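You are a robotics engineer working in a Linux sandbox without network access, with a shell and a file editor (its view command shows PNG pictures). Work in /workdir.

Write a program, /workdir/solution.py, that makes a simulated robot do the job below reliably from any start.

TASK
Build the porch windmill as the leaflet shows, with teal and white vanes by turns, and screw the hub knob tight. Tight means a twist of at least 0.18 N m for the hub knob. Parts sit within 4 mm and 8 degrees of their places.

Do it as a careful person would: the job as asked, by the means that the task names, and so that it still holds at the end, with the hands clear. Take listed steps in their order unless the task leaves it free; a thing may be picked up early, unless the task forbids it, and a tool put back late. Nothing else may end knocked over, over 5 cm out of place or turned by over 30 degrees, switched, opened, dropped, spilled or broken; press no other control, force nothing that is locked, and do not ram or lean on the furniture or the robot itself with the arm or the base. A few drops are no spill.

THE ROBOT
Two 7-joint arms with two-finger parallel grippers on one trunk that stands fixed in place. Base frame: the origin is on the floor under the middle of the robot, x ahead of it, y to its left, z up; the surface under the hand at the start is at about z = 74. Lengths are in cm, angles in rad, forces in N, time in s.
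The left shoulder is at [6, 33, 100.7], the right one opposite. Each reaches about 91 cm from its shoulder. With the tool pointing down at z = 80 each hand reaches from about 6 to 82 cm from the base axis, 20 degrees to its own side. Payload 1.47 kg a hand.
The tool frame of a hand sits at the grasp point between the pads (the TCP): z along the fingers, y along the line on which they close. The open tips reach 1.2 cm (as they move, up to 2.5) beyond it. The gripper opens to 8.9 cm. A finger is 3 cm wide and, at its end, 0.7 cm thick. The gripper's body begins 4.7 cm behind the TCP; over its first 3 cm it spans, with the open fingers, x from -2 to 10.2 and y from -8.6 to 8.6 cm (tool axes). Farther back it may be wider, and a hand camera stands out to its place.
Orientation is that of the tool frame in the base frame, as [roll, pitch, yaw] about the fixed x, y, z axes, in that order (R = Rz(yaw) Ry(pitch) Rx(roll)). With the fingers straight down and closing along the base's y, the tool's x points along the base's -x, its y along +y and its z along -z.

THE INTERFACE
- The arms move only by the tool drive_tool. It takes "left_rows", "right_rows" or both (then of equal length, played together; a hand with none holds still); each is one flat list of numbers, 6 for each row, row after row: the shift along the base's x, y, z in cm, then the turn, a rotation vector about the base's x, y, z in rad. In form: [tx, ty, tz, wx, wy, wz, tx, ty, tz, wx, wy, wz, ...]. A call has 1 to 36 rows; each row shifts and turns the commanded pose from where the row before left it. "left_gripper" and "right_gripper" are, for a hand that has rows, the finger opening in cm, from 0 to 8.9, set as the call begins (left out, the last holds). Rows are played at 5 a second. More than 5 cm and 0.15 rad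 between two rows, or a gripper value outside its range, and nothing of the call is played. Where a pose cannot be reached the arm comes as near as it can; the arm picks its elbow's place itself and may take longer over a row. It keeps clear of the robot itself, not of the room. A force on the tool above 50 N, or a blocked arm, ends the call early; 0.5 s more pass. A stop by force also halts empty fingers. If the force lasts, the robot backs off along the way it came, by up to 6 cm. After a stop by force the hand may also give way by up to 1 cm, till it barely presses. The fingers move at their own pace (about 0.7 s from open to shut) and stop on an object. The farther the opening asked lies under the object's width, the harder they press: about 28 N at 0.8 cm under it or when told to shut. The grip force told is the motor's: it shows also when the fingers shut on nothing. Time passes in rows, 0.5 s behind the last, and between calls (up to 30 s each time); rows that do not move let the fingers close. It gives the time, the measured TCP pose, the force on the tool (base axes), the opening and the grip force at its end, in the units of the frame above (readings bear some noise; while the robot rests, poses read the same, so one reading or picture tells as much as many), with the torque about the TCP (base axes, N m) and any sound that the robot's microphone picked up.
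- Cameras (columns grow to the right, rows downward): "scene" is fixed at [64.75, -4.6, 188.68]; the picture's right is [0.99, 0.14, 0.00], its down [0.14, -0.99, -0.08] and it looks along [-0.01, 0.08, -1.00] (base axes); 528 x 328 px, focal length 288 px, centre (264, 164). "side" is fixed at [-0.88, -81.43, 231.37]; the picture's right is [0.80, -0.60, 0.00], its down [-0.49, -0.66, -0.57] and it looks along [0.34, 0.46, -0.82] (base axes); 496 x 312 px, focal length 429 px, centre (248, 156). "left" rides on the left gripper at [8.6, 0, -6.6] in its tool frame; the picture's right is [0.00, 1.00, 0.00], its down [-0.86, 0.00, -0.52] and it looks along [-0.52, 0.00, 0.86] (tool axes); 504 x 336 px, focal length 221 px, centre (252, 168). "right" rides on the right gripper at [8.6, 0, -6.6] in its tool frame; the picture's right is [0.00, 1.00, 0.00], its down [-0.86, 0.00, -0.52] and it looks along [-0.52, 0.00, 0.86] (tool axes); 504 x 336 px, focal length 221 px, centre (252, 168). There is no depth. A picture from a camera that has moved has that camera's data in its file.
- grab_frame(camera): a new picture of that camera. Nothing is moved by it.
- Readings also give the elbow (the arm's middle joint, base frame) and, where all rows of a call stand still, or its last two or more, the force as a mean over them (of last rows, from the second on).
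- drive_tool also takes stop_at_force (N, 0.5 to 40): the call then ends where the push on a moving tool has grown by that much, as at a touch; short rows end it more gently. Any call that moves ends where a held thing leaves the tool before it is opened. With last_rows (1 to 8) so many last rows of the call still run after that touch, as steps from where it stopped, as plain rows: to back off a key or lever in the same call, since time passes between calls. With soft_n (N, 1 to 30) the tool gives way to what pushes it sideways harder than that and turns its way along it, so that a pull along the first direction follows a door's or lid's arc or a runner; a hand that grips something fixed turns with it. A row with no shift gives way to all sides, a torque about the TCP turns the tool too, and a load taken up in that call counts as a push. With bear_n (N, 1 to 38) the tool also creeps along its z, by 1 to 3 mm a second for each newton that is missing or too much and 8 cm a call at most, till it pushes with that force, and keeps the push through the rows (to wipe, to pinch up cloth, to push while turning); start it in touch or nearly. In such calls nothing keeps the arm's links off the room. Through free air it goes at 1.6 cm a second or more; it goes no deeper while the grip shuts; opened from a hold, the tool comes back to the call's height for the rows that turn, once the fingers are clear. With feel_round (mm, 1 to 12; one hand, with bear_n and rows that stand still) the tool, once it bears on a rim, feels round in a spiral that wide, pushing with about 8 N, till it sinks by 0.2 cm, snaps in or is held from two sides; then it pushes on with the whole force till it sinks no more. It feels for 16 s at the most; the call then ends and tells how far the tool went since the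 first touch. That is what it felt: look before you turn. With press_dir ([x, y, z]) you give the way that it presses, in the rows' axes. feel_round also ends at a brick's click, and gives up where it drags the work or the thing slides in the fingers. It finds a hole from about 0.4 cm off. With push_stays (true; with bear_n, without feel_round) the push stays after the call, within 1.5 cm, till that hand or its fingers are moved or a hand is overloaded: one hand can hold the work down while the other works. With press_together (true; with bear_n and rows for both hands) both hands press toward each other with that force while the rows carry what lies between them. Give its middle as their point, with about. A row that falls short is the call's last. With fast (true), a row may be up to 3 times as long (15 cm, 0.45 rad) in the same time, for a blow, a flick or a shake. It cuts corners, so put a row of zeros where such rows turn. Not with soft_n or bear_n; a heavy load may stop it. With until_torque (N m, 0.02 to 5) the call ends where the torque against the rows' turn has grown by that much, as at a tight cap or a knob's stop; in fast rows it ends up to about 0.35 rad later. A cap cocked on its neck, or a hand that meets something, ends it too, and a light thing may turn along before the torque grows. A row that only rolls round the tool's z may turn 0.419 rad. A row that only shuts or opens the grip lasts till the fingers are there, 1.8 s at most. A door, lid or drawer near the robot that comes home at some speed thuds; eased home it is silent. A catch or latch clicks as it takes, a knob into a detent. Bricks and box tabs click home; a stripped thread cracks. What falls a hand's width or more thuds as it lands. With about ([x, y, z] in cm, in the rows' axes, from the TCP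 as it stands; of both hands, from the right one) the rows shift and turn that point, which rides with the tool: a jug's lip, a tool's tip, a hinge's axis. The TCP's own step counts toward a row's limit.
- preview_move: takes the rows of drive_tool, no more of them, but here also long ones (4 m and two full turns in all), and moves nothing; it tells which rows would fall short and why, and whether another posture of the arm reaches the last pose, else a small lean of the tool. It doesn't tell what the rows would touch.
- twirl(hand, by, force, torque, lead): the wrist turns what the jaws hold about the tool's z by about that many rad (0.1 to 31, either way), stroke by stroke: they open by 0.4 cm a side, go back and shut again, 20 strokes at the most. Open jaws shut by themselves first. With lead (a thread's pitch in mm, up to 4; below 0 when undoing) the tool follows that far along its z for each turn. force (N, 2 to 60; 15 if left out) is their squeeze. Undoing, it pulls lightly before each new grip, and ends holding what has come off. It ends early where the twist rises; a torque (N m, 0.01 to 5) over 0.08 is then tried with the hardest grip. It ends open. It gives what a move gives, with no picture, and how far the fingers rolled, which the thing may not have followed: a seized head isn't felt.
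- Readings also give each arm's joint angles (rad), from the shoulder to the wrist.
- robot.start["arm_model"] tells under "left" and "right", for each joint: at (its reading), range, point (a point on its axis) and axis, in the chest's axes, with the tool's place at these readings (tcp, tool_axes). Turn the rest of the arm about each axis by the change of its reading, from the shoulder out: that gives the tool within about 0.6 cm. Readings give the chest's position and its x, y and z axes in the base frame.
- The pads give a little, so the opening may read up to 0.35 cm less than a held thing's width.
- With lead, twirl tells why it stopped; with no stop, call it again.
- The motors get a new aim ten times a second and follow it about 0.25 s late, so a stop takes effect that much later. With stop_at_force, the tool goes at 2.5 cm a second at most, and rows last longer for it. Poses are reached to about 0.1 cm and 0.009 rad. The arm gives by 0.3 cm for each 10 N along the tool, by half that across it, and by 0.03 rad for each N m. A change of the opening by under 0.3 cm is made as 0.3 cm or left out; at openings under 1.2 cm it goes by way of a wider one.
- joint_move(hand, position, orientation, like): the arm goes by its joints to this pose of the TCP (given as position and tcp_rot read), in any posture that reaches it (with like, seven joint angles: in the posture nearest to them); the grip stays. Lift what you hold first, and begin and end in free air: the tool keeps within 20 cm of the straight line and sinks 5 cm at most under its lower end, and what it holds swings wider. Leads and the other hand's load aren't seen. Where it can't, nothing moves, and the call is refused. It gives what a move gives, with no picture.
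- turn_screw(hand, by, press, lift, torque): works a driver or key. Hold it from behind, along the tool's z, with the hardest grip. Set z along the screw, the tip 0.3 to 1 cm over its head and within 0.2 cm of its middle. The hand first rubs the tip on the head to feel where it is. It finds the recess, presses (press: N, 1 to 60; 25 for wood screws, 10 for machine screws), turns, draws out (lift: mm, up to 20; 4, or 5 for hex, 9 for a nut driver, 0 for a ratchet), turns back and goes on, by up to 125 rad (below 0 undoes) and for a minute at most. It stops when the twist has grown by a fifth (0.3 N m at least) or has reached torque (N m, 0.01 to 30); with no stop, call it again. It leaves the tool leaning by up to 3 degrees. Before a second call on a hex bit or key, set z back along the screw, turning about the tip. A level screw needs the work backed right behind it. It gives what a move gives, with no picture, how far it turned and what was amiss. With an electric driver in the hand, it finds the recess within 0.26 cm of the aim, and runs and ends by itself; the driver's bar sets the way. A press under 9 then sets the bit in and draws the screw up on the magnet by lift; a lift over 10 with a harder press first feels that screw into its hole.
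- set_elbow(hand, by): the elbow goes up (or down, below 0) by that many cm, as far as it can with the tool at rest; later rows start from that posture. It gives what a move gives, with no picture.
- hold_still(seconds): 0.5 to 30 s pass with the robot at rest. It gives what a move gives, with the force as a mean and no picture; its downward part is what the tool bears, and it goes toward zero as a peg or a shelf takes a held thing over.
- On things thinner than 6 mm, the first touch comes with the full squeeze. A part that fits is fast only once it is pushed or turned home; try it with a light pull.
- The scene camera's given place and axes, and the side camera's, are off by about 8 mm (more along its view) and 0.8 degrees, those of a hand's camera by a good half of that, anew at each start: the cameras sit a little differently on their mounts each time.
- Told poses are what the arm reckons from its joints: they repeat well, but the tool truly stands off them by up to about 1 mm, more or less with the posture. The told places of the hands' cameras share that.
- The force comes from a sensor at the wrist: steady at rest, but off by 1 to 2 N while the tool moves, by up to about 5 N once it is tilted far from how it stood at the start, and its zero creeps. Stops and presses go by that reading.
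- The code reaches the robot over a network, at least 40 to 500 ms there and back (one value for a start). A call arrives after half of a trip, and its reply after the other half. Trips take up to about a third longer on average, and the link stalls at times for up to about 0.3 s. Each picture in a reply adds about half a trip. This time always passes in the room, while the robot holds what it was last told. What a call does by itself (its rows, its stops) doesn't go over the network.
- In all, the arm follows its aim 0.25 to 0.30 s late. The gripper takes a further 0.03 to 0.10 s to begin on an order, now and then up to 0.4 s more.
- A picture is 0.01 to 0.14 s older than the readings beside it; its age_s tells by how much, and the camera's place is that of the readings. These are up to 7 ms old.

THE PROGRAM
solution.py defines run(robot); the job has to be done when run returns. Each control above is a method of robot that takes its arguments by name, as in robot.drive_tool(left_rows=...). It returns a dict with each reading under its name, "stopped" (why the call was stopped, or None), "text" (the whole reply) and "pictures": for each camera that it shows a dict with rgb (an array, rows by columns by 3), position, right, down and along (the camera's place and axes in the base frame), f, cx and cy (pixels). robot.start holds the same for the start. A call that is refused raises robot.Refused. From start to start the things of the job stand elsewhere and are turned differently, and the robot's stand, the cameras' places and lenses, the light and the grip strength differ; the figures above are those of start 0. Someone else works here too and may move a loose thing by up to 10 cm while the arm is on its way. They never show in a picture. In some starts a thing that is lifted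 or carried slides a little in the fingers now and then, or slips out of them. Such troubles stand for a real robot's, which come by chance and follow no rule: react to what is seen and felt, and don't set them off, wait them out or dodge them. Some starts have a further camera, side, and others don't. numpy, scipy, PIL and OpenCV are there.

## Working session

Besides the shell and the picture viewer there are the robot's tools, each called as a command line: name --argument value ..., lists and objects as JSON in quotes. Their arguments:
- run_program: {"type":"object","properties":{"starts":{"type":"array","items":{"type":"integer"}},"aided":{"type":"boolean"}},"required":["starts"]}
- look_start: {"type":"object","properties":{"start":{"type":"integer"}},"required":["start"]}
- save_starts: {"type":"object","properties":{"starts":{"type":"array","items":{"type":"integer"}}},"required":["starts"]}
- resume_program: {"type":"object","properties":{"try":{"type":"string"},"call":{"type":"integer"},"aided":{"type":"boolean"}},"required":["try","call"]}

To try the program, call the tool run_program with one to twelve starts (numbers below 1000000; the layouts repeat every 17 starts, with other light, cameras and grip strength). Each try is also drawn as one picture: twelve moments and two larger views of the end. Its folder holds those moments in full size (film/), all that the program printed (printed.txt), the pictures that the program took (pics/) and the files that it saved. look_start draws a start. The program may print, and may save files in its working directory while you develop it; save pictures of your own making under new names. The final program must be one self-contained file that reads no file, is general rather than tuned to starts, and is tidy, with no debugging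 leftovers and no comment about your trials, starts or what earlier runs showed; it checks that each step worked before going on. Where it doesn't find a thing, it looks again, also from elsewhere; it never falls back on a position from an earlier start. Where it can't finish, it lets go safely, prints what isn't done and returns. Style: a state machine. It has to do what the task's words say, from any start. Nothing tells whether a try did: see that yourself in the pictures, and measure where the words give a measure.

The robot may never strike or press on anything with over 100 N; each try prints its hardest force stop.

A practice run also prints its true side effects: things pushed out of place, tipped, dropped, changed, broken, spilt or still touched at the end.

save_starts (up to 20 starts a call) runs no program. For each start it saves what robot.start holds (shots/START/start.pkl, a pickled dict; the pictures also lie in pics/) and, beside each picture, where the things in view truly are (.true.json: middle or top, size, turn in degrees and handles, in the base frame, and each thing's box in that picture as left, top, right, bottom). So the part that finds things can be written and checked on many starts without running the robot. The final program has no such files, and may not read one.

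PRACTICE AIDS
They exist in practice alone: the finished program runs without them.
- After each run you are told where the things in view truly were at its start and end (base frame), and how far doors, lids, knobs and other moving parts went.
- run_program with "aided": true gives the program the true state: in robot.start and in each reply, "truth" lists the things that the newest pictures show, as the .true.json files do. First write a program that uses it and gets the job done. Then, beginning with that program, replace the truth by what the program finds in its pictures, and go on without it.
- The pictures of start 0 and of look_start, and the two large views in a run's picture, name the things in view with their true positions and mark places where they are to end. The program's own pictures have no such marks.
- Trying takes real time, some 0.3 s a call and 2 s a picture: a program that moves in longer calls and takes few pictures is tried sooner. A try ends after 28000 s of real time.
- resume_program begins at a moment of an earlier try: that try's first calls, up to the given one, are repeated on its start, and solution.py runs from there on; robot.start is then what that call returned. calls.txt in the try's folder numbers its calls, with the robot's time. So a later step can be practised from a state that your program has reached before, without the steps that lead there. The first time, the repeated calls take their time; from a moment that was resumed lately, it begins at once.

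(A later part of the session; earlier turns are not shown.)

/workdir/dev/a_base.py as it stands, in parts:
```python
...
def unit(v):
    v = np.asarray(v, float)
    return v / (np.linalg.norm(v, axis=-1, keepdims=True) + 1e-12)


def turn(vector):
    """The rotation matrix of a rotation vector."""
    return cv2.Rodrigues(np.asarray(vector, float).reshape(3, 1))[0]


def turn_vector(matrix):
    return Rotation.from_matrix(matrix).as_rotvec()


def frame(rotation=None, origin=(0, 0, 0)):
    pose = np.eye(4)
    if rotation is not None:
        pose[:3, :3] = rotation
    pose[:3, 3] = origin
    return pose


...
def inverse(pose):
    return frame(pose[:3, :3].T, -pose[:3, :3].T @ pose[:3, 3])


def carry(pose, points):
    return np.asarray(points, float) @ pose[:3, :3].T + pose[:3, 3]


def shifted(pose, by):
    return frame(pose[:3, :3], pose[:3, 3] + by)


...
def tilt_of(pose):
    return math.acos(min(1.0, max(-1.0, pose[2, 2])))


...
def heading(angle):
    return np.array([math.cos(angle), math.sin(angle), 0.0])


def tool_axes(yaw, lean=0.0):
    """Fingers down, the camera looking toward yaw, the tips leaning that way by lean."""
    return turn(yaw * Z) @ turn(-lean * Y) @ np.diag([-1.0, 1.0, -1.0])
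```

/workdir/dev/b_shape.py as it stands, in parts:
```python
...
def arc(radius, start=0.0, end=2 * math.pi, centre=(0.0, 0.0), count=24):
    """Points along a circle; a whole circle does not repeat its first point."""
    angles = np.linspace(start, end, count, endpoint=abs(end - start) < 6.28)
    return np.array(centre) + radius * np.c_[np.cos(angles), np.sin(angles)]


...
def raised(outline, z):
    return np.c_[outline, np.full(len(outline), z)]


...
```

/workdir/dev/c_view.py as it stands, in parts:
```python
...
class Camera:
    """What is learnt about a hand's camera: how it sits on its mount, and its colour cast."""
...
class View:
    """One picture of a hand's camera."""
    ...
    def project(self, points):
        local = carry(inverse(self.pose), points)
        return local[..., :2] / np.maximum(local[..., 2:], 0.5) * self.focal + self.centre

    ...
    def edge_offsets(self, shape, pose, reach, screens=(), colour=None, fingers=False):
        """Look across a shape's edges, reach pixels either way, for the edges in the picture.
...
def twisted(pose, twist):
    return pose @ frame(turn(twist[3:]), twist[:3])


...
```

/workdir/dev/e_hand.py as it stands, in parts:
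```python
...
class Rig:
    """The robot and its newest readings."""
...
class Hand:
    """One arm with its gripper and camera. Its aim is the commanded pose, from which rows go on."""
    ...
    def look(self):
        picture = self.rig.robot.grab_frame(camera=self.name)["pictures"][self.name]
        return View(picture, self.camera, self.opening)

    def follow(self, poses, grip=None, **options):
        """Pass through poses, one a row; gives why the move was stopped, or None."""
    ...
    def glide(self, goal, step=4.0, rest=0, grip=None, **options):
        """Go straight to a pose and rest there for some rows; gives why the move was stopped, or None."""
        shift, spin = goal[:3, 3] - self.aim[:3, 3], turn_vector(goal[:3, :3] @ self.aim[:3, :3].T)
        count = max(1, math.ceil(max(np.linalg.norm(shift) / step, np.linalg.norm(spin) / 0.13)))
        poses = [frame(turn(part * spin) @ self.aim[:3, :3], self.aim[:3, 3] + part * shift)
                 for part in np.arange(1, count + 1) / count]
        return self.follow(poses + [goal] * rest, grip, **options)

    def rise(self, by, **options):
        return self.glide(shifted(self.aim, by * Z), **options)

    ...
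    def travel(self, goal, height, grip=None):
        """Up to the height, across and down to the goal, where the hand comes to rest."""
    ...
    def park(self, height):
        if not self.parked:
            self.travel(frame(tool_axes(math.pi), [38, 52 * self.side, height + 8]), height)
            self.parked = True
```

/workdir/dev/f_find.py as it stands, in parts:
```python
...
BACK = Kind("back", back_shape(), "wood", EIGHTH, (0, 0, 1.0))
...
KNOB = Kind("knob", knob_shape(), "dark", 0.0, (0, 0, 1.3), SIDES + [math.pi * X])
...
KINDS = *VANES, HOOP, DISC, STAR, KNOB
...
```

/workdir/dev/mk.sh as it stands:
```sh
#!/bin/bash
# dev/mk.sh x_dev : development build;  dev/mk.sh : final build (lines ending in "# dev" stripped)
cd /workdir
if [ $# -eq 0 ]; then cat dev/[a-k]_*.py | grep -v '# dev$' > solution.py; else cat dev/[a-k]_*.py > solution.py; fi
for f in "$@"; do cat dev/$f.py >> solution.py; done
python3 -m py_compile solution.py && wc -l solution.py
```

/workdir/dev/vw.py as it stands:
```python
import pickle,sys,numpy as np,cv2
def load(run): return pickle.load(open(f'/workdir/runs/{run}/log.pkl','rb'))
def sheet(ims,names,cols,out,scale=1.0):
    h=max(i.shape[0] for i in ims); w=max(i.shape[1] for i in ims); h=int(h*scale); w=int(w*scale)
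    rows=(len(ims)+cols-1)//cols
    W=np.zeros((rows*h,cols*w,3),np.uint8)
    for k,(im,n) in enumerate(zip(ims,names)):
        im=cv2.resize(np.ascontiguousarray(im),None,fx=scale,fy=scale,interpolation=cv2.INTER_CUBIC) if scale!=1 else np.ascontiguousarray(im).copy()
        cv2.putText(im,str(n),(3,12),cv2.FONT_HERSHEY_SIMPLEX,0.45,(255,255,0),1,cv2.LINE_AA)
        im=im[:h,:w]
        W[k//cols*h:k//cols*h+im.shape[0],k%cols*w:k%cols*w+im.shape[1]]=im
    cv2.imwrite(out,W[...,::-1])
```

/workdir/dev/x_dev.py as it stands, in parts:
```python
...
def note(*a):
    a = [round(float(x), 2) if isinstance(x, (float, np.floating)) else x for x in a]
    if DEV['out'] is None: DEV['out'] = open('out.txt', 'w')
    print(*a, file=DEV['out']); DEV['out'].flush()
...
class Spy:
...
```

run_program --starts '[1,2,3,7]' --aided true

```text
start 1: the program ran to its end; ended at 712 s after 512 calls; force stops 0; side effects: none; picture: runs/015_start1/film.png
truly, at the start (base frame, cm): windmill back middle [63.0, -8.0, 78.7], turned -90.0 degrees; windmill vane middle [55.0, 12.0, 76.3], turned 0.0 degrees; windmill vane middle [71.0, 12.0, 76.3], turned 0.0 degrees; windmill vane middle [55.0, 21.7, 76.3], turned 0.0 degrees; windmill vane middle [71.0, 21.7, 76.3], turned 0.0 degrees; windmill vane middle [55.0, 31.4, 76.3], turned 0.0 degrees; windmill vane middle [71.7, 33.6, 76.3], turned -52.0 degrees; windmill vane middle [51.0, -29.5, 76.3], turned -90.0 degrees; windmill vane middle [49.0, -48.6, 76.3], turned 156.0 degrees; spoked hoop middle [69.2, -33.0, 76.1], turned -90.0 degrees; hub disc middle [77.3, -47.9, 75.4], turned 37.0 degrees; barn star middle [64.0, -52.2, 75.3], turned -2.0 degrees; hub knob middle [59.0, -46.5, 76.0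], turned -90.0 degrees; project board middle [63.0, -8.0, 74.4], turned -90.0 degrees
truly, at the end (base frame, cm): windmill back middle [62.9, -7.8, 78.7], turned -90.0 degrees; windmill vane middle [71.0, -7.7, 77.1], turned 1.0 degrees; windmill vane middle [57.0, -13.3, 77.1], turned -138.0 degrees; windmill vane middle [68.6, -1.9, 77.1], turned 46.0 degrees; windmill vane middle [62.6, -15.9, 77.1], turned -93.0 degrees; windmill vane middle [62.7, 0.4, 77.1], turned 92.0 degrees; windmill vane middle [54.8, -7.6, 77.1], turned 178.0 degrees; windmill vane middle [68.7, -13.5, 77.1], turned -44.0 degrees; windmill vane middle [57.3, -1.9, 77.1], turned 133.0 degrees; spoked hoop middle [62.9, -7.7, 78.7], turned 180.0 degrees; hub disc middle [62.9, -7.8, 80.4], turned 150.0 degrees; barn star middle [62.7, -7.6, 81.3], turned 53.0 degrees; hub knob middle [62.9, -7.8, 82.9], turned -138.0 degrees; yellow t-shirt middle [56.7, -67.9, 77.4], its own corners (two of the hem, then the upper outer ends) [[66.4, -64.7, 74.3], [57.2, -64.4, 74.1], [49.8, -60.7, 74.4], [60.1, -77.4, 74.1]], the middle of its top edge [47.2, -72.0, 75.1], 23% lying open
the windmill is built; the knob took 0.30 N m

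start 2: the program ran to its end; ended at 746 s after 488 calls; force stops 0; side effects: none; picture: runs/015_start2/film.png
truly, at the start (base frame, cm): windmill back middle [61.0, 1.9, 78.7], turned -88.0 degrees; windmill vane middle [52.3, 21.6, 76.3], turned 2.0 degrees; windmill vane middle [69.6, 21.2, 76.3], turned -22.0 degrees; windmill vane middle [52.0, 31.3, 76.3], turned 2.0 degrees; windmill vane middle [68.0, 31.9, 76.3], turned 2.0 degrees; windmill vane middle [51.6, 41.0, 76.3], turned 2.0 degrees; windmill vane middle [70.6, 45.4, 76.3], turned -131.0 degrees; windmill vane middle [49.8, -20.0, 76.3], turned -88.0 degrees; windmill vane middle [48.3, -34.5, 76.3], turned -25.0 degrees; spoked hoop middle [68.1, -22.9, 76.1], turned -88.0 degrees; hub disc middle [80.1, -37.7, 75.4], turned -43.0 degrees; barn star middle [66.2, -37.7, 75.3], turned -88.0 degrees; hub knob middle [58.3, -36.7, 76.0], turned -88.0 degrees; project board middle [61.0, 1.9, 74.4], turned -88.0 degrees
truly, at the end (base frame, cm): windmill back middle [61.0, 1.8, 78.7], turned -89.0 degrees; windmill vane middle [60.8, 9.9, 77.1], turned 91.0 degrees; windmill vane middle [55.5, -4.1, 77.1], turned -133.0 degrees; windmill vane middle [66.9, -3.7, 77.1], turned -43.0 degrees; windmill vane middle [53.0, 1.6, 77.1], turned -178.0 degrees; windmill vane middle [69.1, 2.0, 77.1], turned 1.0 degrees; windmill vane middle [61.3, -6.2, 77.1], turned -88.0 degrees; windmill vane middle [55.2, 7.4, 77.1], turned 136.0 degrees; windmill vane middle [66.6, 7.7, 77.1], turned 47.0 degrees; spoked hoop middle [61.0, 1.8, 78.7], turned -179.0 degrees; hub disc middle [61.0, 1.9, 80.4], turned 71.0 degrees; barn star middle [61.1, 2.1, 81.3], turned -17.0 degrees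; hub knob middle [61.0, 1.8, 82.9], turned -136.0 degrees; yellow t-shirt middle [56.7, -57.9, 77.4], its own corners (two of the hem, then the upper outer ends) [[66.4, -54.7, 74.3], [57.1, -54.4, 74.1], [49.8, -50.7, 74.4], [60.1, -67.4, 74.1]], the middle of its top edge [47.2, -62.0, 75.1], 23% lying open
the windmill is built; the knob took 0.26 N m

start 3: the program ran to its end; ended at 851 s after 590 calls; force stops 0; side effects: none; picture: runs/015_start3/film.png
truly, at the start (base frame, cm): windmill back middle [62.4, -1.4, 78.7], turned -88.0 degrees; windmill vane middle [53.8, 18.3, 76.3], turned 2.0 degrees; windmill vane middle [69.8, 18.8, 76.3], turned 2.0 degrees; windmill vane middle [53.5, 28.0, 76.3], turned 2.0 degrees; windmill vane middle [69.5, 28.5, 76.3], turned 2.0 degrees; windmill vane middle [53.2, 37.7, 76.3], turned 2.0 degrees; windmill vane middle [70.6, 41.1, 76.3], turned -85.0 degrees; windmill vane middle [47.9, -27.3, 76.3], turned 157.0 degrees; windmill vane middle [44.9, -41.4, 76.1], turned 42.0 degrees; spoked hoop middle [69.3, -26.2, 76.1], turned -88.0 degrees; hub disc middle [76.4, -40.5, 75.4], turned -88.0 degrees; barn star middle [67.1, -43.6, 75.3], turned -110.0 degrees; hub knob middle [67.7, -52.3, 75.1], turned -106.0 degrees; yellow t-shirt middle [56.7, -62.9, 77.4], its own corners (two of the hem, then the upper outer ends) [[66.4, -59.7, 74.3], [57.1, -59.4, 74.1], [49.8, -55.7, 74.4], [60.1, -72.5, 74.1]], the middle of its top edge [47.2, -67.0, 75.1], 23% lying open; project board middle [62.4, -1.4, 74.4], turned -88.0 degrees
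truly, at the end (base frame, cm): windmill back middle [62.4, -1.5, 78.7], turned -88.0 degrees; windmill vane middle [62.2, 6.6, 77.1], turned 92.0 degrees; windmill vane middle [56.9, -7.3, 77.1], turned -134.0 degrees; windmill vane middle [68.0, 4.4, 77.1], turned 47.0 degrees; windmill vane middle [54.4, -1.8, 77.1], turned -178.0 degrees; windmill vane middle [70.5, -1.3, 77.1], turned 1.0 degrees; windmill vane middle [62.7, -9.5, 77.1], turned -88.0 degrees; windmill vane middle [56.5, 4.0, 77.1], turned 138.0 degrees; windmill vane middle [68.4, -7.0, 77.1], turned -42.0 degrees; spoked hoop middle [62.4, -1.5, 78.7], turned -178.0 degrees; hub disc middle [62.4, -1.6, 80.4], turned 49.0 degrees; barn star middle [62.8, -1.5, 81.3], turned -88.0 degrees; hub knob middle [41.5, -7.9, 75.1], turned 109.0 degrees; yellow t-shirt middle [56.7, -62.9, 77.4], its own corners (two of the hem, then the upper outer ends) [[66.4, -59.7, 74.3], [57.1, -59.4, 74.1], [49.8, -55.7, 74.4], [60.1, -72.5, 74.1]], the middle of its top edge [47.2, -67.0, 75.1], 23% lying open
not fitted: knob
the hub knob is not known to be tight

start 7: the program crashed; ended at 93 s after 61 calls; force stops 0; side effects: none; picture: runs/015_start7/film.png
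truly, at the start (base frame, cm): windmill back middle [62.7, -7.0, 78.7], turned -89.0 degrees; windmill vane middle [54.3, 12.8, 76.3], turned 1.0 degrees; windmill vane middle [70.3, 13.2, 76.3], turned 1.0 degrees; windmill vane middle [54.0, 22.5, 76.3], turned 1.0 degrees; windmill vane middle [70.0, 22.9, 76.3], turned 1.0 degrees; windmill vane middle [53.8, 32.2, 76.3], turned 1.0 degrees; windmill vane middle [72.3, 36.0, 76.3], turned 133.0 degrees; windmill vane middle [51.0, -32.1, 76.3], turned -16.0 degrees; windmill vane middle [45.4, -46.4, 76.1], turned 140.0 degrees; spoked hoop middle [69.5, -31.9, 76.1], turned -89.0 degrees; hub disc middle [78.3, -47.7, 75.4], turned -138.0 degrees; barn star middle [66.8, -51.0, 75.4], turned -56.0 degrees; hub knob middle [60.2, -58.2, 75.3], turned -90.0 degrees; project board middle [62.7, -7.0, 74.4], turned -89.0 degrees
truly, at the end (base frame, cm): windmill back middle [59.9, -2.1, 78.7], turned -87.0 degrees; windmill vane middle [54.3, 12.8, 76.3], turned 1.0 degrees; windmill vane middle [70.3, 13.2, 76.3], turned 1.0 degrees; windmill vane middle [54.0, 22.5, 76.3], turned 1.0 degrees; windmill vane middle [70.0, 22.9, 76.3], turned 1.0 degrees; windmill vane middle [53.8, 32.2, 76.3], turned 1.0 degrees; windmill vane middle [72.3, 36.0, 76.3], turned 133.0 degrees; windmill vane middle [51.0, -32.1, 76.3], turned -16.0 degrees; windmill vane middle [45.4, -46.4, 76.1], turned 140.0 degrees; spoked hoop middle [69.5, -31.9, 76.1], turned -89.0 degrees; hub disc middle [78.3, -47.7, 75.4], turned -138.0 degrees; barn star middle [66.8, -51.0, 75.4], turned -56.0 degrees; hub knob middle [60.2, -58.2, 75.3], turned -90.0 degrees; project board middle [62.7, -7.0, 74.4], turned -89.0 degrees; yellow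 t-shirt middle [56.7, -67.9, 77.4], its own corners (two of the hem, then the upper outer ends) [[66.4, -64.7, 74.3], [57.2, -64.4, 74.1], [49.8, -60.7, 74.4], [60.1, -77.4, 74.1]], the middle of its top edge [47.2, -72.0, 75.1], 23% lying open; porch windmill leaflet middle [93.0, -7.0, 87.3], turned -88.0 degrees
setback: the windmill's back was not found
Traceback (most recent call last):
  File "solution.py", line 1740, in run
    try: _run(DEV['spy'])
         ~~~~^^^^^^^^^^^^
  File "solution.py", line 1695, in run
    Builder(robot).run()
    ~~~~~~~~~~~~~~~~~~^^
  File "solution.py", line 1273, in run
    state = state()
  File "solution.py", line 1366, in select
    costs = [(pick.cost if pick else 99) + (0.5 * np.linalg.norm(part.middle - self.part.middle) if self.tries else 0)
                                                                               ^^^^^^^^^^^^^^^^
AttributeError: 'NoneType' object has no attribute 'middle'
```

```bash
cd /workdir; cut -c1-220 runs/015_start7/out.txt | head -12; echo; cut -c1-230 runs/015_start1/out.txt | grep -v '^   #' | awk '/^hoop/{f=1} f'
```

```text
== survey 0.0
cal [62.7  -7.05 74.93] [array([ 0.14, -0.18, -0.25, -0.04,  0.39, -0.29]), array([ 0.29,  0.09, -0.86, -0.07,  0.33, -0.42])] [0.09, 0.05]
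SETBACK the windmill's back was not found
== recover 47.4
== survey 47.4
cal [59.81 -2.13 74.91] [array([ 0.15, -0.19, -0.24, -0.18,  0.36, -0.24]), array([ 0.3 ,  0.07, -0.84, -0.22,  0.3 , -0.43])] [1.0, 0.99]
parts [('teal vane', [56.1, 32.2, 76.4], 0), ('disc', [78.3, -47.7, 75.8], 0), ('teal vane', [70.6, 37.7, 76.5], 1), ('teal vane', [72.3, 22.9, 76.4], 0), ('teal vane', [56.6, 12.8, 76.4], 1), ('white vane', [72.6, 13.2,
== select 92.5
Traceback (most recent call last):
  File "solution.py", line 1740, in run
    try: _run(DEV['spy'])
         ~~~~^^^^^^^^^^^^

hoop [ 69.11 -32.94  76.08] moved [-0.01  0.03  0.01] match 0.66 tilt 0.13
== approach 408.6
pick right cost 0.0 open 5.2 [ 0.   -0.   -3.88  0.    0.    0.  ] change [ 0.05 -0.07  0.05  0.33  0.24  0.11] 0.66
== grasp 418.7
down None [-0.01 -0.08  0.05] -0.6 0.64
== weigh_up 425.9
hold [ 0.01 -0.06 -0.06 -0.08 -0.25 -0.1 ] [0.74 0.69 0.67 0.67 0.06 0.64] 3.6
== hover 426.9
hold [ 0.    0.01  0.    0.02 -0.02  0.03] [0.69 0.64 0.62 0.62 0.04 0.06] 3.6
back [ 0.04 -0.09  0.06  0.    0.   -0.33] 0.76
== lower 433.5
lowered above -0.02 end 0.05 [-0.2 -0.5 -1.3]  [ 0.04 -0.05] ('TRUE', [62.9, -7.8, 78.7], 180.0, 0)
== verify 441.1
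back [ 0.02  0.01 -0.06  0.    0.    0.15] 0.86
seated [-0.02 -0.    0.06 -0.11  0.11 -0.27] 0.73 ('TRUE', [62.9, -7.8, 78.7], 180.0, 0)
== select 446.4
== inspect 446.4
disc [ 77.21 -47.86  75.91] moved [ 0.01 -0.02  0.12] match 0.98 tilt 0.07
== approach 451.5
pick right cost 0.7 open 7.4 [ 0.27  0.   -2.53  0.   -7.    0.  ] change [ 0.   -0.05  0.    0.19  0.11  0.  ] 0.93
== grasp 460.2
down None [-0.04 -0.05 -0.03] -1.2 0.66
== weigh_up 468.3
hold [-0.03 -0.02 -0.05 -0.04  0.19  0.12] [0.76 0.7  0.68 0.68 0.04 0.65] 5.76
== hover 469.3
hold [ 0.02  0.01 -0.02  0.01 -0.09 -0.02] [0.88 0.83] 5.76
back [0.02 0.07 0.09 0.   0.   0.58] 0.73
== lower 474.7
lowered above 0.96 end 0.05 [-0.2 -0.7  0.2] stopped in row 12 (right hand): the force on the tool changed by as mu [ 0.03 -0.05] ('TRUE', [62.9, -7.7, 81.4], 150.0, 0)
== ease 479.8
ease 0.08 [ 0.06 -0.04  0.25] [ 0.4 -1.2  3.3]
ease 0.08 [ 0.07 -0.04  0.25] [-2.4 -1.7  4.6]
eased [ 0.06 -0.04  0.96] ('TRUE', [62.9, -7.7, 81.4], 150.0, 0)
ease 0.13 [ 0.06 -0.04  0.25] [ 0.2 -1.2  3.1]
ease 0.13 [ 0.08 -0.04  0.25] [-5.  -3.3  5.8]
eased [ 0.07 -0.04  0.96] ('TRUE', [62.9, -7.7, 81.4], 151.0, 0)
ease 0.18 [ 0.06 -0.04  0.25] [ 0.9 -1.9  2.9]
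ease 0.18 [ 0.09 -0.02  0.23] [-4.3 -1.8  5.4]
eased [ 0.09 -0.01  0.94] ('TRUE', [62.9, -7.7, 81.4], 151.0, 1)
ease 0.1 [ 0.08 -0.02  0.25] [-0.3 -1.4  3.2]
ease 0.1 [ 0.09 -0.01  0.25] [-2.9 -1.9  4.4]
eased [ 0.09 -0.01  0.94] ('TRUE', [62.9, -7.7, 81.4], 151.0, 1)
== hover 498.1
hold [ 0.05  0.   -0.04 -0.14  0.61  0.45] [0.9  0.84] 5.76
back [ 0.01  0.03 -0.03  0.    0.    0.03] 0.75
== lower 499.6
lowered above 0.09 end 0.05 [-0.4 -0.7 -0.3]  [ 0.02 -0.01] ('TRUE', [62.9, -7.7, 80.5], 150.0, 1)
== verify 505.1
back [-0.02  0.03  0.01  0.    0.   -0.12] 0.76
seated [-0.   -0.03  0.06 -0.04 -0.48 -0.  ] 0.86 ('TRUE', [62.9, -7.7, 80.4], 151.0, 0)
== select 510.3
== inspect 510.3
star [ 63.86 -52.5   76.04] moved [-0.18  0.05  0.29] match 0.87 tilt 10.67
== approach 516.6
pick right cost 0.0 open 6.7 [ -0.37   0.    -2.47   0.    -0.   -90.  ] change [-0.01 -0.04 -0.43 10.57  1.7  -0.49] 0.8
== grasp 522.6
down None [ 0.07  0.06 -0.03] 0.0 0.9
== weigh_up 530.1
hold [ 0.13 -0.11 -0.   -2.58  0.64 -1.82] [0.93 0.93] 5.12
== hover 531.1
hold [-0.01 -0.06  0.05  0.2   0.11 -0.21] [0.85 0.72] 5.12
back [-0.01 -0.05  0.    0.    0.   -0.27] 0.72
== lower 535.7
lowered above -0.02 end 0.05 [-0.3 -0.3 -0.2]  [0.06 0.  ] ('TRUE', [62.7, -7.6, 81.4], 54.0, 1)
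== verify 540.5
back [-0.01  0.04 -0.01  0.    0.    0.06] 0.76
seated [ 0.01  0.02 -0.    0.1   0.13 -0.1 ] 0.94 ('TRUE', [62.7, -7.6, 81.3], 54.0, 0)
== select 545.7
== inspect 545.7
knob [ 58.96 -46.41  76.01] moved [ 0.14 -0.22  0.39] match 0.84 tilt 3.07
== approach 551.8
pick right cost 0.0 open 4.2 [-0.1   0.01 -3.11  0.41  3.04 -0.81] change [-0.08 -0.06  0.12 -0.63  2.57 -0.62] 0.75
== grasp 560.8
down None [ 0.   -0.02 -0.04] -0.2 0.56
== weigh_up 568.1
hold [ 0.24  0.04 -0.16  1.01 -1.6   0.75] [0.78 0.86] 2.68
== hover 569.1
hold [-0.03 -0.01  0.03  0.04  0.03  0.52] [0.75 0.69 0.67 0.6  0.64 0.59] 2.68
back [ 0.06 -0.07 -0.01  0.    0.    0.01] 0.78
== lower 578.6
lowered above -0.30 end -0.35 [-0.3 -0.3 -0.5] stopped in row 8 (right hand): the force on the tool changed by as muc [-0.01 -0.09] ('TRUE', [62.8, -7.8, 83.5], -112.0, 0)
== engage 583.3
stroke 0.67 turns [-2.   1.   4.2] 0.02 85.24 
pull 3.9 ('TRUE', [62.9, -7.9, 83.7], -12.0, 0)
== run_down 594.2
stroke 1.28 turns [-5.  -3.3  8.7] 0.02 85.55 
stroke 1.88 turns [-6.1 -0.6  9.9] 0.02 85.58 
stroke 2.48 turns [-5.1 -1.8  9. ] 0.02 85.61 
stroke 3.08 turns [-4.8 -1.4  9.3] -0.04 85.65 
stroke 3.68 turns [-7.3 -2.2  7.7] 0.03 85.63 
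stroke 4.28 turns [-6.4 -1.6  9.6] 0.02 85.65 
stroke 4.67 turns [ 0.1 -0.5 -0.3] -0.01 85.7 stopped in row 15 (right hand): the torque grew by the amount asked; t
== tighten 690.6
tighten zero 0.007 [0.   0.   0.13 0.21 0.22 0.26 0.29 0.33] 8.8 peak 0.296 ('TRUE', [62.9, -7.8, 82.9], -138.0, 0) ('TRUE', [62.9, -7.8, 78.7], -90.0, 0) ('TRUE', [62.7, -7.6, 81.3], 53.0, 0)
== check 705.9
== finish 708.3
cpu 39.27
```

```bash
cd /workdir && cut -c1-200 runs/015_start3/out.txt | awk '/^knob/{f=1} f' | grep -v '^==' | head -70; for s in 1 2 3; do echo "-- $s"; grep -E '!!|SETBACK|LOST|stage|not there|slide|search|stopped in' runs/015_start$s/out.txt | cut -c1-150 | head -20; done
```

```text
knob [ 67.67 -52.34  75.19] moved [0.03 0.15 0.29] match 0.89 tilt 0.13
   #81
pick right cost 0.0 open 4.2 [ -0.     0.    -3.11  -0.01   0.13 -12.75] change [ 0.01 -0.   -0.05 -0.08 -0.05 -2.12] 0.76
   #82
down None [-0.04 -0.01  0.05] 0.1 0.57
   #83
hold [ 0.55  0.07 -0.33  2.31 -8.83 -0.74] [0.64 0.64 0.6  0.71 0.59 0.67] 2.6
   #84
hold [ 0.02  0.   -0.    0.01 -0.01  0.06] [0.64 0.59 0.59 0.53 0.46 0.48] 2.6
   #85
staged [41.5  -7.51 75.23] 0.02 None 0.0
knob [40.93 -7.75 75.16] moved [-0.56 -0.24 -0.06] match 0.93 tilt 0.07
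   #86
pick right cost 0.0 open 4.2 [  0.    -0.    -3.11   0.02  -0.07 -44.01] change [  0.01   0.01   0.01  -0.04  -0.12 -10.64] 0.73
   #87
down None [-0.01  0.02 -0.06] 0.0 0.53
   #88
hold [ 0.42  0.54 -0.36  8.36 -5.78 -2.92] [0.52 0.66 0.5  0.66 0.49 0.57] 2.69
   #89
hold [ 0.    0.   -0.01 -0.03 -0.06 -0.31] [0.65 0.6  0.58 0.52 0.52 0.56] 2.69
   #90
staged [41.52 -7.49 75.26] 0.19 None 0.3
knob [40.91 -8.03 75.16] moved [-0.61 -0.54 -0.09] match 0.89 tilt 0.06
   #91
pick right cost 0.0 open 4.2 [  0.     0.    -3.11   0.02  -0.06 -45.65] change [ 0.01  0.01 -0.03 -0.01 -0.29 -4.91] 0.75
   #92
down None [ 0.02 -0.   -0.01] 0.1 0.52
   #93
hold [ 0.34  0.33 -0.2   4.29 -4.15  1.56] [0.49 0.62 0.48 0.6  0.47 0.56] 2.6
   #94
hold [ 0.01  0.   -0.02  0.01  0.01  0.36] [0.66 0.63 0.61 0.6  0.45 0.6 ] 2.6
   #95
staged [41.52 -7.51 75.26] 0.12 None 0.2
knob [41.35 -7.73 75.17] moved [-0.17 -0.22 -0.09] match 0.89 tilt 0.1
   #96
pick right cost 0.0 open 4.2 [ -0.    -0.    -3.11  -0.09   0.06 -41.13] change [ 0.01  0.01 -0.03  0.04 -0.3   7.9 ] 0.74
   #97
down None [-0.02 -0.02 -0.04] 0.2 0.52
   #98
hold [ 0.57  0.29 -0.29  4.54 -7.98 -1.7 ] [0.58 0.65 0.51 0.64 0.51 0.56] 2.69
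   #99
hold [ 0.01  0.01 -0.01 -0.04 -0.03 -0.3 ] [0.66 0.62 0.59 0.6  0.5  0.55] 2.69
   #100
staged [41.45 -7.45 75.24] 0.1 None -0.1
knob [41.01 -8.09 75.16] moved [-0.45 -0.63 -0.08] match 0.91 tilt 0.11
   #101
pick right cost 0.0 open 4.2 [ -0.    -0.    -3.11  -0.09   0.06 -44.19] change [ 0.01  0.01  0.01 -0.02 -0.12 -1.57] 0.77
   #102
down None [-0.04 -0.03 -0.02] 0.0 0.52
   #103
hold [  0.69   0.8   -0.11  27.73 -20.88   1.79] [0.5  0.55 0.45 0.58 0.47 0.58] 2.6
   #104
hold [  0.29   0.23   0.2    9.63 -13.01  -0.09] [0.76 0.74 0.7  0.77 0.72 0.74] 2.6
   #105
hold [ 0.   -0.    0.   -0.16 -0.18 -0.19] [0.76 0.74 0.71 0.59 0.65 0.59] 2.6
   #106
staged [41.53 -7.51 75.4 ] 5.12 None 0.0
knob [41.91 -8.06 74.31] moved [ 0.38 -0.56 -1.09] match 0.8 tilt 55.05
   #107
pick right cost 13.8 open 4.2 [   1.87    0.18   -2.61   80.9     3.9  -155.25] change [-0.68  0.11  0.39 -0.06 -8.54  3.29] 0.68
   #108
down None [-0.02 -0.05 -0.03] -0.2 0.77
   #109
hold [-0.27  0.07 -0.09  4.69  8.05 -0.68] [0.7  0.77 0.65 0.76 0.62 0.76] 2.65
   #110
hold [ 0.01 -0.    0.03 -0.17  0.04  0.16] [0.95 0.92] 2.65
   #111
staged [41.49 -7.5  75.68] 0.14 None 0.5
knob [41.25 -8.02 75.17] moved [-0.24 -0.52 -0.5 ] match 0.73 tilt 0.05
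   #112
-- 1
lowered above 1.59 end 1.09 [ 0.  -0.8 -0.2] stopped in row 10 (right hand): the force on the tool changed by as mu [ 0.04 -0.05] ('TRUE', [71.1, -7.9
lowered above 1.51 end 1.10 [-0.3 -0.3 -0.8] stopped in row 10 (right hand): the force on the tool changed by as mu [ 0.01 -0.1 ] ('TRUE', [71.1, -7.9
lowered above 1.61 end 1.10 [-0.9 -0.9  0. ] stopped in row 8 (right hand): the force on the tool changed by as muc [ 0.02 -0.12] ('TRUE', [71.2, -7.9
lowered above 0.96 end 0.05 [-0.2 -0.7  0.2] stopped in row 12 (right hand): the force on the tool changed by as mu [ 0.03 -0.05] ('TRUE', [62.9, -7.7
lowered above -0.30 end -0.35 [-0.3 -0.3 -0.5] stopped in row 8 (right hand): the force on the tool changed by as muc [-0.01 -0.09] ('TRUE', [62.8, -7
stroke 4.67 turns [ 0.1 -0.5 -0.3] -0.01 85.7 stopped in row 15 (right hand): the torque grew by the amount asked; t
-- 2
lowered above 1.67 end 1.04 [-0.5  0.  -0.3] stopped in row 8 (left hand): the force on the tool changed by as much [0.03 0.03] ('TRUE', [69.2, 2.2, 7
lowered above 1.58 end 1.05 [-0.6  0.3 -0.7] stopped in row 9 (left hand): the force on the tool changed by as much [0.01 0.06] ('TRUE', [69.2, 2.2, 7
lowered above 1.69 end 1.06 [-0.5 -0.2 -0.2] stopped in row 8 (left hand): the force on the tool changed by as much [-0.03  0.06] ('TRUE', [69.3, 2.1,
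stroke 4.70 turns [-0.8 -1.3 -0.1] -0.09 85.62 stopped in row 15 (right hand): the torque grew by the amount asked; t
-- 3
lowered above 1.65 end 1.11 [-0.7  0.1 -0.2] stopped in row 8 (left hand): the force on the tool changed by as much [-0.03  0.01] ('TRUE', [70.5, -1.2
lowered above 1.66 end 1.05 [-0.1  0.1 -0.1] stopped in row 8 (left hand): the force on the tool changed by as much [0.   0.02] ('TRUE', [54.4, -1.8, 
lowered above 1.69 end 1.10 [-0.2  0.2 -0.1] stopped in row 8 (left hand): the force on the tool changed by as much [-0.01 -0.  ] ('TRUE', [56.9, -7.4
lowered above 1.73 end 1.11 [0.  0.8 0.2] stopped in row 7 (left hand): the force on the tool changed by as much [ 0.02 -0.01] ('TRUE', [56.9, -7.4, 7
lowered above 1.69 end 1.10 [-0.3  0.7 -0.1] stopped in row 7 (left hand): the force on the tool changed by as much [0.03 0.08] ('TRUE', [56.8, -7.4, 
lowered above 1.75 end 1.10 [-0.7 -0.1  0.2] stopped in row 7 (left hand): the force on the tool changed by as much [-0.02 -0.08] ('TRUE', [57.0, -7.4
lowered above 1.88 end 1.10 [ 0.  -0.1  0.8] stopped in row 6 (left hand): the force on the tool changed by as much [ 0.02 -0.04] ('TRUE', [57.0, -7.5
== stage 546.4
staged [41.5  -7.51 75.23] 0.02 None 0.0
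== stage 588.5
staged [41.52 -7.49 75.26] 0.19 None 0.3
== stage 629.2
staged [41.52 -7.51 75.26] 0.12 None 0.2
== stage 660.3
staged [41.45 -7.45 75.24] 0.1 None -0.1
== stage 700.9
== stage 711.9
staged [41.53 -7.51 75.4 ] 5.12 None 0.0
== stage 744.3
staged [41.49 -7.5  75.68] 0.14 None 0.5
```

```bash
cd /workdir && cat >> dev/env.py <<'EOF'
KN={k.name:k for k in (BACK,*KINDS)}
def logged(L,i):
    e=L[i]; c=Camera(); j=min((j for j in range(len(L)) if L[j]['cam']==e['cam'] and 'correction' in L[j]),key=lambda j:abs(i-j))
    c.correction=L[j]['correction']; c.gains=L[j]['gains']
    return View(e['pic'],c,e['read'][e['cam']+'_opening'])
def crop(v,p,r,sc,things=(),gamma=.5,**k):
    im=cv2.resize(np.clip(255*(v.rgb/255)**gamma,0,255).astype(np.uint8),None,fx=sc,fy=sc,interpolation=cv2.INTER_CUBIC)
    for shape,pose in things:
        P,g,o,w=v.edge_offsets(shape,pose,2,**k)
        for a,b,ww in zip(v.project(P),o,w): cv2.circle(im,tuple(int(x) for x in ((a+.5)*sc-.5)*16),16,(255,255,0) if ww>.2 and abs(b)<.8 else (255,0,255),-1,cv2.LINE_AA,4)
    u=v.project(p); im=cv2.copyMakeBorder(im,r*sc,r*sc,r*sc,r*sc,cv2.BORDER_CONSTANT); u=(np.clip(u,0,v.size-1)*sc).astype(int)
    return im[u[1]:u[1]+2*r*sc,u[0]:u[0]+2*r*sc]
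EOF
cat > dev/t3.py <<'EOF'
exec(open('/workdir/dev/env.py').read())
ims=[];N=[]
for run,idx in (('015_start3',(82,83,84,88,89)),('015_start1',None),('015_start2',None)):
    L=load(run)
    if idx is None: idx=[i for i,e in enumerate(L) if any(n=='knob' for n,_ in e.get('fits',[]))][:5]
    for i in idx:
        v=logged(L,i); p=L[i]['fits'][0][1]
        T=[t for t in L[i]['truth'] if 'knob' in t['name']]
        print(run,i,carry(p,[0,0,1.075]),np.degrees(tilt_of(p)),[(t['centre'],t['yaw'],t['tilt'],t.get('size')) for t in T])
        ims.append(crop(v,carry(p,KNOB.middle),32,4,[(KNOB.shape,p)])); N.append(i)
sheet(ims,N,5,'tmp/a.png')
EOF
python3 dev/t3.py
```

```text
015_start3 82 [ 67.68  -52.346  74.915] 0.1936060034967078 [([67.7, -52.3, 75.1], -106.0, 0, [2.7, 2.7, 2.2])]
015_start3 83 [ 67.68  -52.346  74.915] 0.1936060034967078 [([67.7, -52.3, 75.1], -106.0, 0, [2.7, 2.7, 2.2])]
015_start3 84 [ 68.075 -52.342  77.496] 9.283555347303942 [([67.6, -52.3, 78.0], -106.0, 0, [2.7, 2.7, 2.2])]
015_start3 88 [40.935 -7.742 74.95 ] 0.07179731300702022 [([40.9, -7.6, 75.1], -77.0, 0, [2.7, 2.7, 2.2])]
015_start3 89 [41.259 -7.439 77.635] 10.188352681511766 [([40.9, -7.7, 78.1], -77.0, 0, [2.7, 2.7, 2.2])]
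015_start1 81 [ 58.974 -46.41   75.789] 3.0719373602141324 [([59.0, -46.5, 76.0], -90.0, 0, [2.7, 2.7, 2.2])]
015_start1 82 [ 58.939 -46.455  75.905] 0.5093101670737621 [([59.0, -46.5, 76.0], -90.0, 0, [2.7, 2.7, 2.2])]
015_start1 83 [ 58.939 -46.455  75.905] 0.5093101670737621 [([59.0, -46.5, 76.0], -90.0, 0, [2.7, 2.7, 2.2])]
015_start1 84 [ 59.086 -46.467  78.784] 2.235439513119683 [([59.0, -46.4, 79.0], -90.0, 0, [2.7, 2.7, 2.2])]
015_start1 85 [62.801 -7.759 84.438] 0.22201807420547226 [([62.7, -7.7, 84.6], -112.0, 2, [2.7, 2.7, 2.2])]
015_start2 80 [ 58.368 -36.71   75.768] 3.1461114079098222 [([58.3, -36.7, 76.0], -88.0, 0, [2.7, 2.7, 2.2])]
015_start2 81 [ 58.33  -36.71   75.936] 0.729492282199367 [([58.3, -36.7, 76.0], -88.0, 0, [2.7, 2.7, 2.2])]
015_start2 82 [ 58.33  -36.71   75.936] 0.729492282199367 [([58.3, -36.7, 76.0], -88.0, 0, [2.7, 2.7, 2.2])]
015_start2 83 [ 58.425 -36.773  78.821] 0.8512289057381466 [([58.4, -36.8, 78.9], -88.0, 0, [2.7, 2.7, 2.2])]
015_start2 84 [60.85   1.754 84.532] 0.33627977784855745 [([60.9, 1.8, 84.6], -111.0, 1, [2.7, 2.7, 2.2])]
```

View /workdir/tmp/a.png

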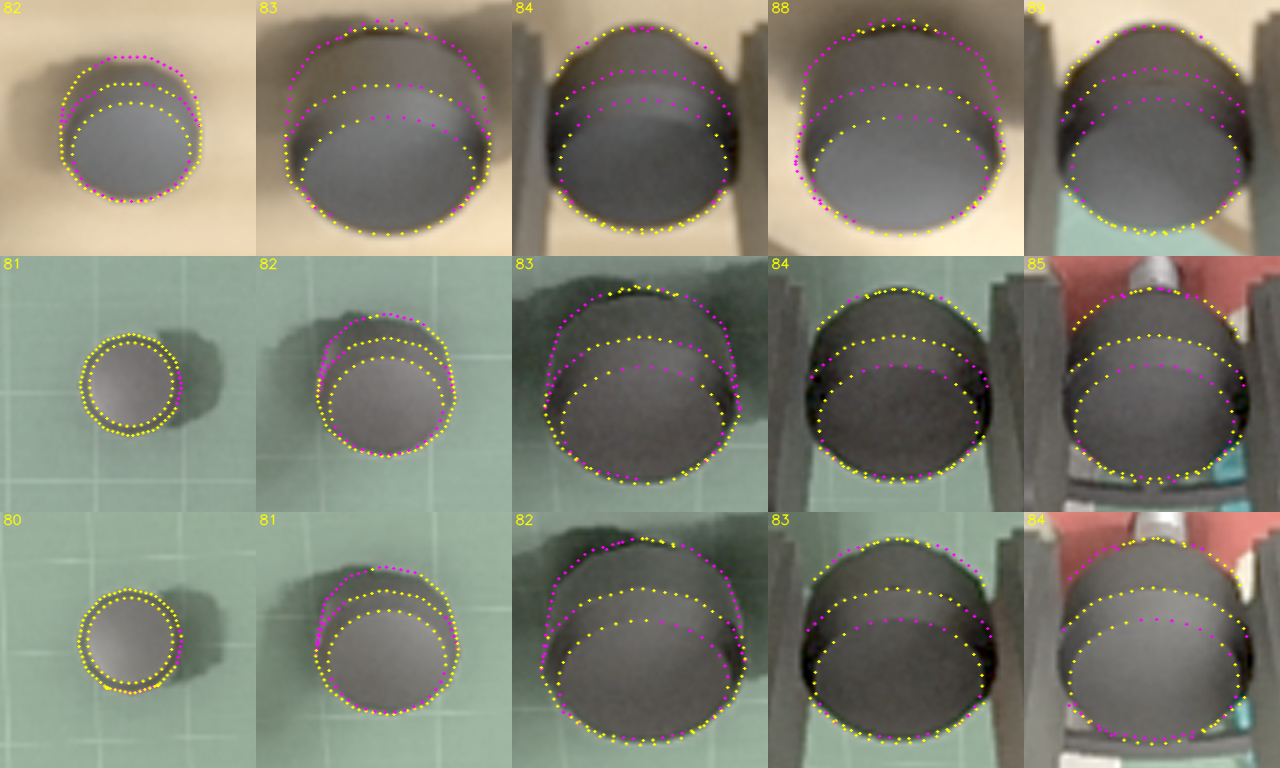

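```bash
cd /workdir && cat > dev/t3.py <<'EOF'
exec(open('/workdir/dev/env.py').read())
ims=[];N=[]
L=load('015_start3')
for i in (104,105,106,107,108,109,110,111):
    v=logged(L,i); p=L[i]['fits'][0][1]
    T=[t for t in L[i]['truth'] if 'knob' in t['name']]
    print(i,carry(p,[0,0,1.075]),np.degrees(tilt_of(p)),[(t['centre'],t['yaw'],t['tilt'],t.get('size')) for t in T])
    ims.append(crop(v,carry(p,KNOB.middle),32,5,[])); N.append(i)
sheet(ims,N,4,'tmp/a.png')
EOF
python3 dev/t3.py; sed -n 1,200p dev/meas.py | grep -n -i -A14 'def fit\|def knob' | cut -c1-220 | head -60
```

```text
104 [41.413 -7.712 77.648] 34.80387267510633 [([41.1, -8.0, 78.1], -90.0, 0, [2.7, 2.7, 2.2])]
105 [41.567 -7.573 79.207] 16.239219995246575 [([41.4, -7.5, 79.6], -129.0, 35, [2.7, 2.7, 2.2])]
106 [41.539 -7.533 79.117] 5.101892040182092 [([41.4, -7.5, 79.6], -125.0, 46, [2.7, 2.7, 2.2])]
107 [41.73  -8.034 74.18 ] 55.0482297278522 [([41.7, -7.9, 75.3], -112.0, 55, [2.7, 2.7, 2.2])]
108 [41.56  -7.986 75.094] 46.579642982809986 [([41.7, -7.9, 75.3], -112.0, 55, [2.7, 2.7, 2.2])]
109 [41.56  -7.986 75.094] 46.579642982809986 [([41.7, -7.9, 75.3], -112.0, 55, [2.7, 2.7, 2.2])]
110 [41.367 -7.995 78.124] 55.375824300810635 [([41.6, -8.0, 78.3], -112.0, 56, [2.7, 2.7, 2.2])]
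111 [41.49  -7.576 79.532] 0.010790410467008994 [([41.5, -7.5, 79.8], 68.0, 4, [2.7, 2.7, 2.2])]
64:def fit(views,build,dims,free,pose,cal,Rs,freecal=False,freepose=(0,1,5),jit=(0.05,0.0015),**kw):
65-    for R in Rs:
66-        CACHE['l']=[]; CACHE['i']=0; sh=build(**dims); dE=[]
67-        for k in free:
68-            CACHE['i']=0; dE.append((build(**{**dims,k:dims[k]+1e-3}).edges[:,0]-sh.edges[:,0])/1e-3)
69-        CACHE['l']=None
70-        nf=len(free); n=nf+6+12+6*len(views); H=np.zeros((n,n)); b=np.zeros(n); res=[]
71-        for vi,v in enumerate(views):
72-            C=v.told@cal[v.hand]@tw(v.jit); i,q,N,w=match(v,C,sh,pose,R,**kw)
73-            if not len(i): continue
74-            P=carry(pose,sh.edges[i,0]); uv,z=proj(v,C,P); r=((q-uv)*N).sum(1); Pc=carry(inverse(C),P)
75-            gc=np.c_[N,-(N*Pc[:,:2]).sum(1)/z]*(v.f/z)[:,None]; g=gc@C[:3,:3].T
76-            w=w/(1+(r/(0.2*R))**2)/0.3**2/4
77-            J=np.zeros((len(i),nf+24)); 
78-            for k in range(nf): J[:,k]=((dE[k][i]@pose[:3,:3].T)*g).sum(1)
--
123:def knob(Rc,zc,R,zh,Rt,h):
124-    return Shape(.15).prism(arc(Rc,count=16),0,zc,DARK).prism(arc(R,count=12),zc,zh,DARK).prism(arc(Rt,count=24),zh,h,DARK)
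125-def fingers(o,dz,hw,t1,pw,pz,pt,t2,z2,hw2):
126-    s=Shape(.2); t=tip(o)+dz
127-    for k in(1,-1):
128-        s.prism(box(-hw,hw,*sorted([k*(o/2+pt),k*(o/2+t1)])),t-5.2,t,DARK)
129-        s.prism(box(-pw,pw,*sorted([k*(o/2),k*(o/2+pt)])),t-5.2,t-pz,DARK)
130-        s.prism(box(-hw2,hw2,*sorted([k*(o/2+t1),k*(o/2+t2)])),t-5.2,t-z2,DARK)
131-    return s
```

View /workdir/tmp/a.png

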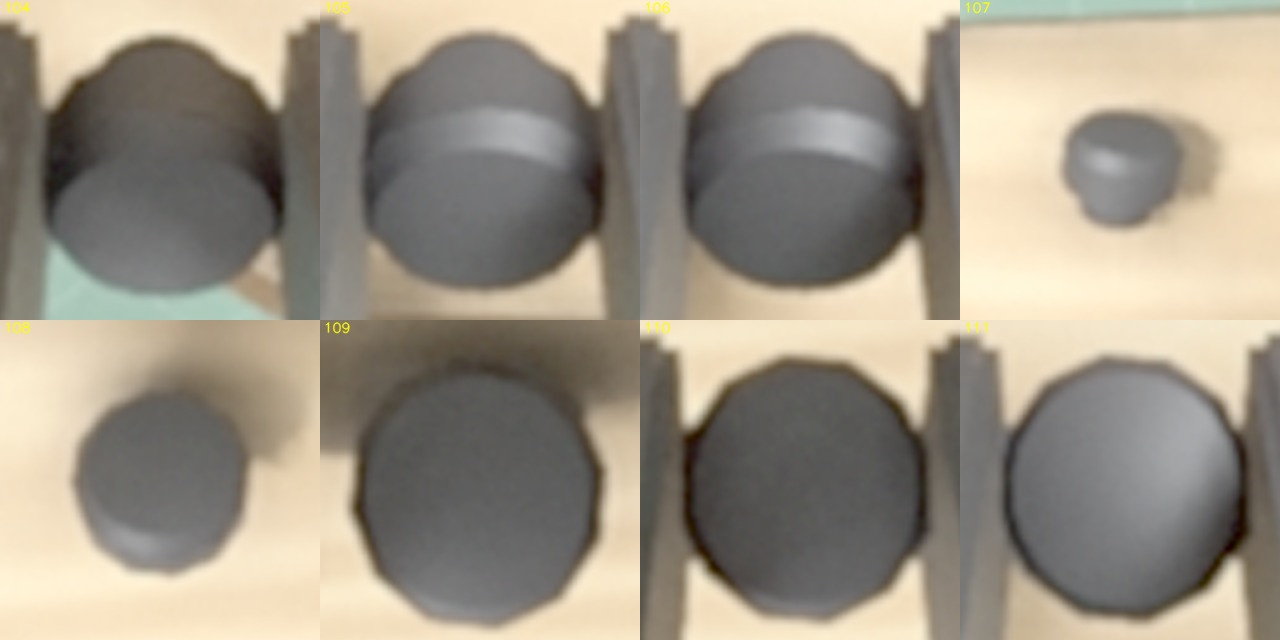

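```bash
cd /workdir && cat > dev/t4.py <<'EOF'
exec(open('/workdir/dev/env.py').read())
from scipy.optimize import least_squares
from scipy.spatial import ConvexHull
D=[]
L=load('015_start3')
def contour(v,c):
    g=v.rgb[...,1]; u=v.project(c); out=[]
    for a in np.arange(0,6.28,0.07):
        r=np.arange(4,40,0.25); P=(u+r[:,None]*[np.cos(a),np.sin(a)]).astype(np.float32)
        pr=cv2.remap(g,P[None,:,0],P[None,:,1],cv2.INTER_LINEAR)[0]
        k=np.nonzero(pr>105)[0]
        if not len(k) or k[0]<14 or k[0]>len(r)-14: continue
        d=pr[2:]-pr[:-2]; lo=max(k[0]-8,1); j=lo+np.argmax(d[lo:k[0]+8]); 
        w=np.maximum(d[max(j-5,0):j+6]-0.3*d[j],0); rr=(w*r[max(j-5,0)+1:j+7][:len(w)]).sum()/w.sum()
        out.append(u+rr*np.array([np.cos(a),np.sin(a)]))
    return np.array(out)
for i in (84,89,94,99,104,105,106,107,110,111):
    v=logged(L,i); t=[t for t in L[i]['truth'] if 'knob' in t['name']][0]
    p=L[i]['fits'][0][1]
    if i in(105,106): R=(v.tool@inverse(logged(L,104).tool))[:3,:3]@turn(np.radians(-90)*Z)
    elif t['tilt']<5: R=turn(np.radians(t['yaw'])*Z)
    else:
        ax=unit(p[:3,2]*[1,1,0]); R=turn(np.cross(Z,ax)*np.radians(t['tilt']))
    c=np.array(t['centre'],float); C=contour(v,c)
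    C=C[np.linalg.norm(C-v.project(c),axis=1)<1.9*v.focal/np.linalg.norm(v.pose[:3,3]-c)]
    D.append((i,v,frame(R,c),C))
def hulls(d):
    Rc,zc,R,zh,Rt,h,Rl,zl=d
    return [np.r_[raised(arc(Rc,count=32),0),raised(arc(Rc,count=32),zc+.3)],np.r_[raised(arc(Rl,count=12),zc),raised(arc(R,count=12),zl),raised(arc(R,count=12),zh),raised(arc(Rt,count=24),h)]]
def res1(d,v,p,C):
    ds=[]
    for H in hulls(d):
        e=ConvexHull(v.project(carry(p,H-[0,0,d[5]/2]))).equations; ds.append((C@e[:,:2].T+e[:,2]).max(1))
    return np.min(ds,0)
d0=np.array([.8,.75,1.34,1.8,1.08,2.15,1.3,.9])
def res(x):
    d=x[:8]; out=[(d-d0)/[.3,.3,.3,.3,.3,.03,.3,.3]*.3]
    for k,(i,v,p,C) in enumerate(D):
        t=x[8+6*k:14+6*k]; out+= [res1(d,v,twisted(p,t),C), t/[.04,.04,.04,.02 if i not in(107,110,111) else .06,.02 if i not in(107,110,111) else .06,1]*1.0]
    return np.concatenate(out)
x=np.r_[d0,np.zeros(6*len(D))]
for k,(i,v,p,C) in enumerate(D):
    x[13+6*k]=min(np.radians([0,5,10,15,20,25]),key=lambda a:np.abs(res1(d0,v,twisted(p,np.array([0,0,0,0,0,a])),C)).clip(0,1.5).sum())
r=least_squares(res,x,loss='soft_l1',f_scale=.4,max_nfev=25); x=r.x; print(x[:8])
ims=[]
for k,(i,v,p,C) in enumerate(D):
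    t=x[8+6*k:14+6*k]; e=res1(x[:8],v,twisted(p,t),C); print(i,len(C),t[:3],np.degrees(t[3:]),np.median(np.abs(e)))
EOF
python3 dev/t4.py
cat > dev/x6.py <<'EOF'

def run(robot):
    rig=Rig(Spy(robot))
    for name,places in (('right',[(66,-8,0.0),(60,2,3.0)]),('left',[(60,-3,1.6),(62,22,-2.0)])):
        h=Hand(rig,name)
        for x,y,yaw in places:
            g=frame(tool_axes(yaw),[x,y,92]); h.travel(g,95)
            e=lambda g:np.r_[h.pose[:3,3]-g[:3,3],np.degrees(turn_vector(h.pose[:3,:3]@g[:3,:3].T))]
            note(name,x,y,'arrive',e(g),'cam',h.look().tool[:3,3]-g[:3,3])
            for rep in range(2):
                g=shifted(g,[0.1*(1-2*rep),0.06,-3]); h.glide(g,0.5,1); note(' down',e(g))
                for k in range(3):
                    h.glide(shifted(h.aim,(g[:3,3]-h.pose[:3,3])*[1,1,0]),rest=1); note('   corr',e(g),h.aim[:2,3]-g[:2,3])
                h.rise(-1.0,step=0.15,rest=1); g=shifted(g,-Z); note('   sunk',e(g),'cam',h.look().tool[:3,3]-g[:3,3])
                h.glide(g,rest=1)
                h.follow([shifted(g,0.3*(1-k/16)*heading(k*math.pi/2)) for k in range(17)]+[g]); note('   dither',e(g))
                h.rise(-1.0,step=0.15,rest=1); g=shifted(g,-Z); note('   sunk',e(g))
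                g=shifted(g,3*Z); h.glide(g,1.5,2); note(' up',e(g))
        h.park(95)
EOF
dev/mk.sh x_dev x6
```

```text
[0.817 0.749 1.29  1.792 0.69  2.143 1.293 0.896]
84 49 [ 0.042  0.02  -0.012] [ 0.075 -0.006 -0.883] 0.16591804200643878
89 56 [0.061 0.017 0.002] [0.701 0.183 8.186] 0.2197788464912378
94 55 [ 0.01  -0.031 -0.023] [ 0.327  0.335 24.443] 0.16385534204171393
99 55 [ 0.031 -0.039 -0.043] [0.344 0.241 1.819] 0.12161226881974585
104 56 [ 0.03   0.013 -0.013] [ 0.136  0.179 28.071] 0.12494506063686117
105 38 [ 0.059  0.062 -0.007] [ 0.222 -0.013 27.039] 0.2106333195826693
106 40 [-0.008  0.055  0.008] [0.194 0.071 3.226] 0.15528815847540045
107 63 [ 0.007 -0.131  0.026] [-0.85  -0.063  5.489] 0.12702784804241674
110 57 [ 0.007 -0.018  0.095] [ 1.18   0.595 26.755] 0.12023539564498265
111 62 [-0.009 -0.019  0.004] [  1.538 -10.325   0.736] 0.3088879555539279
1763 solution.py
```

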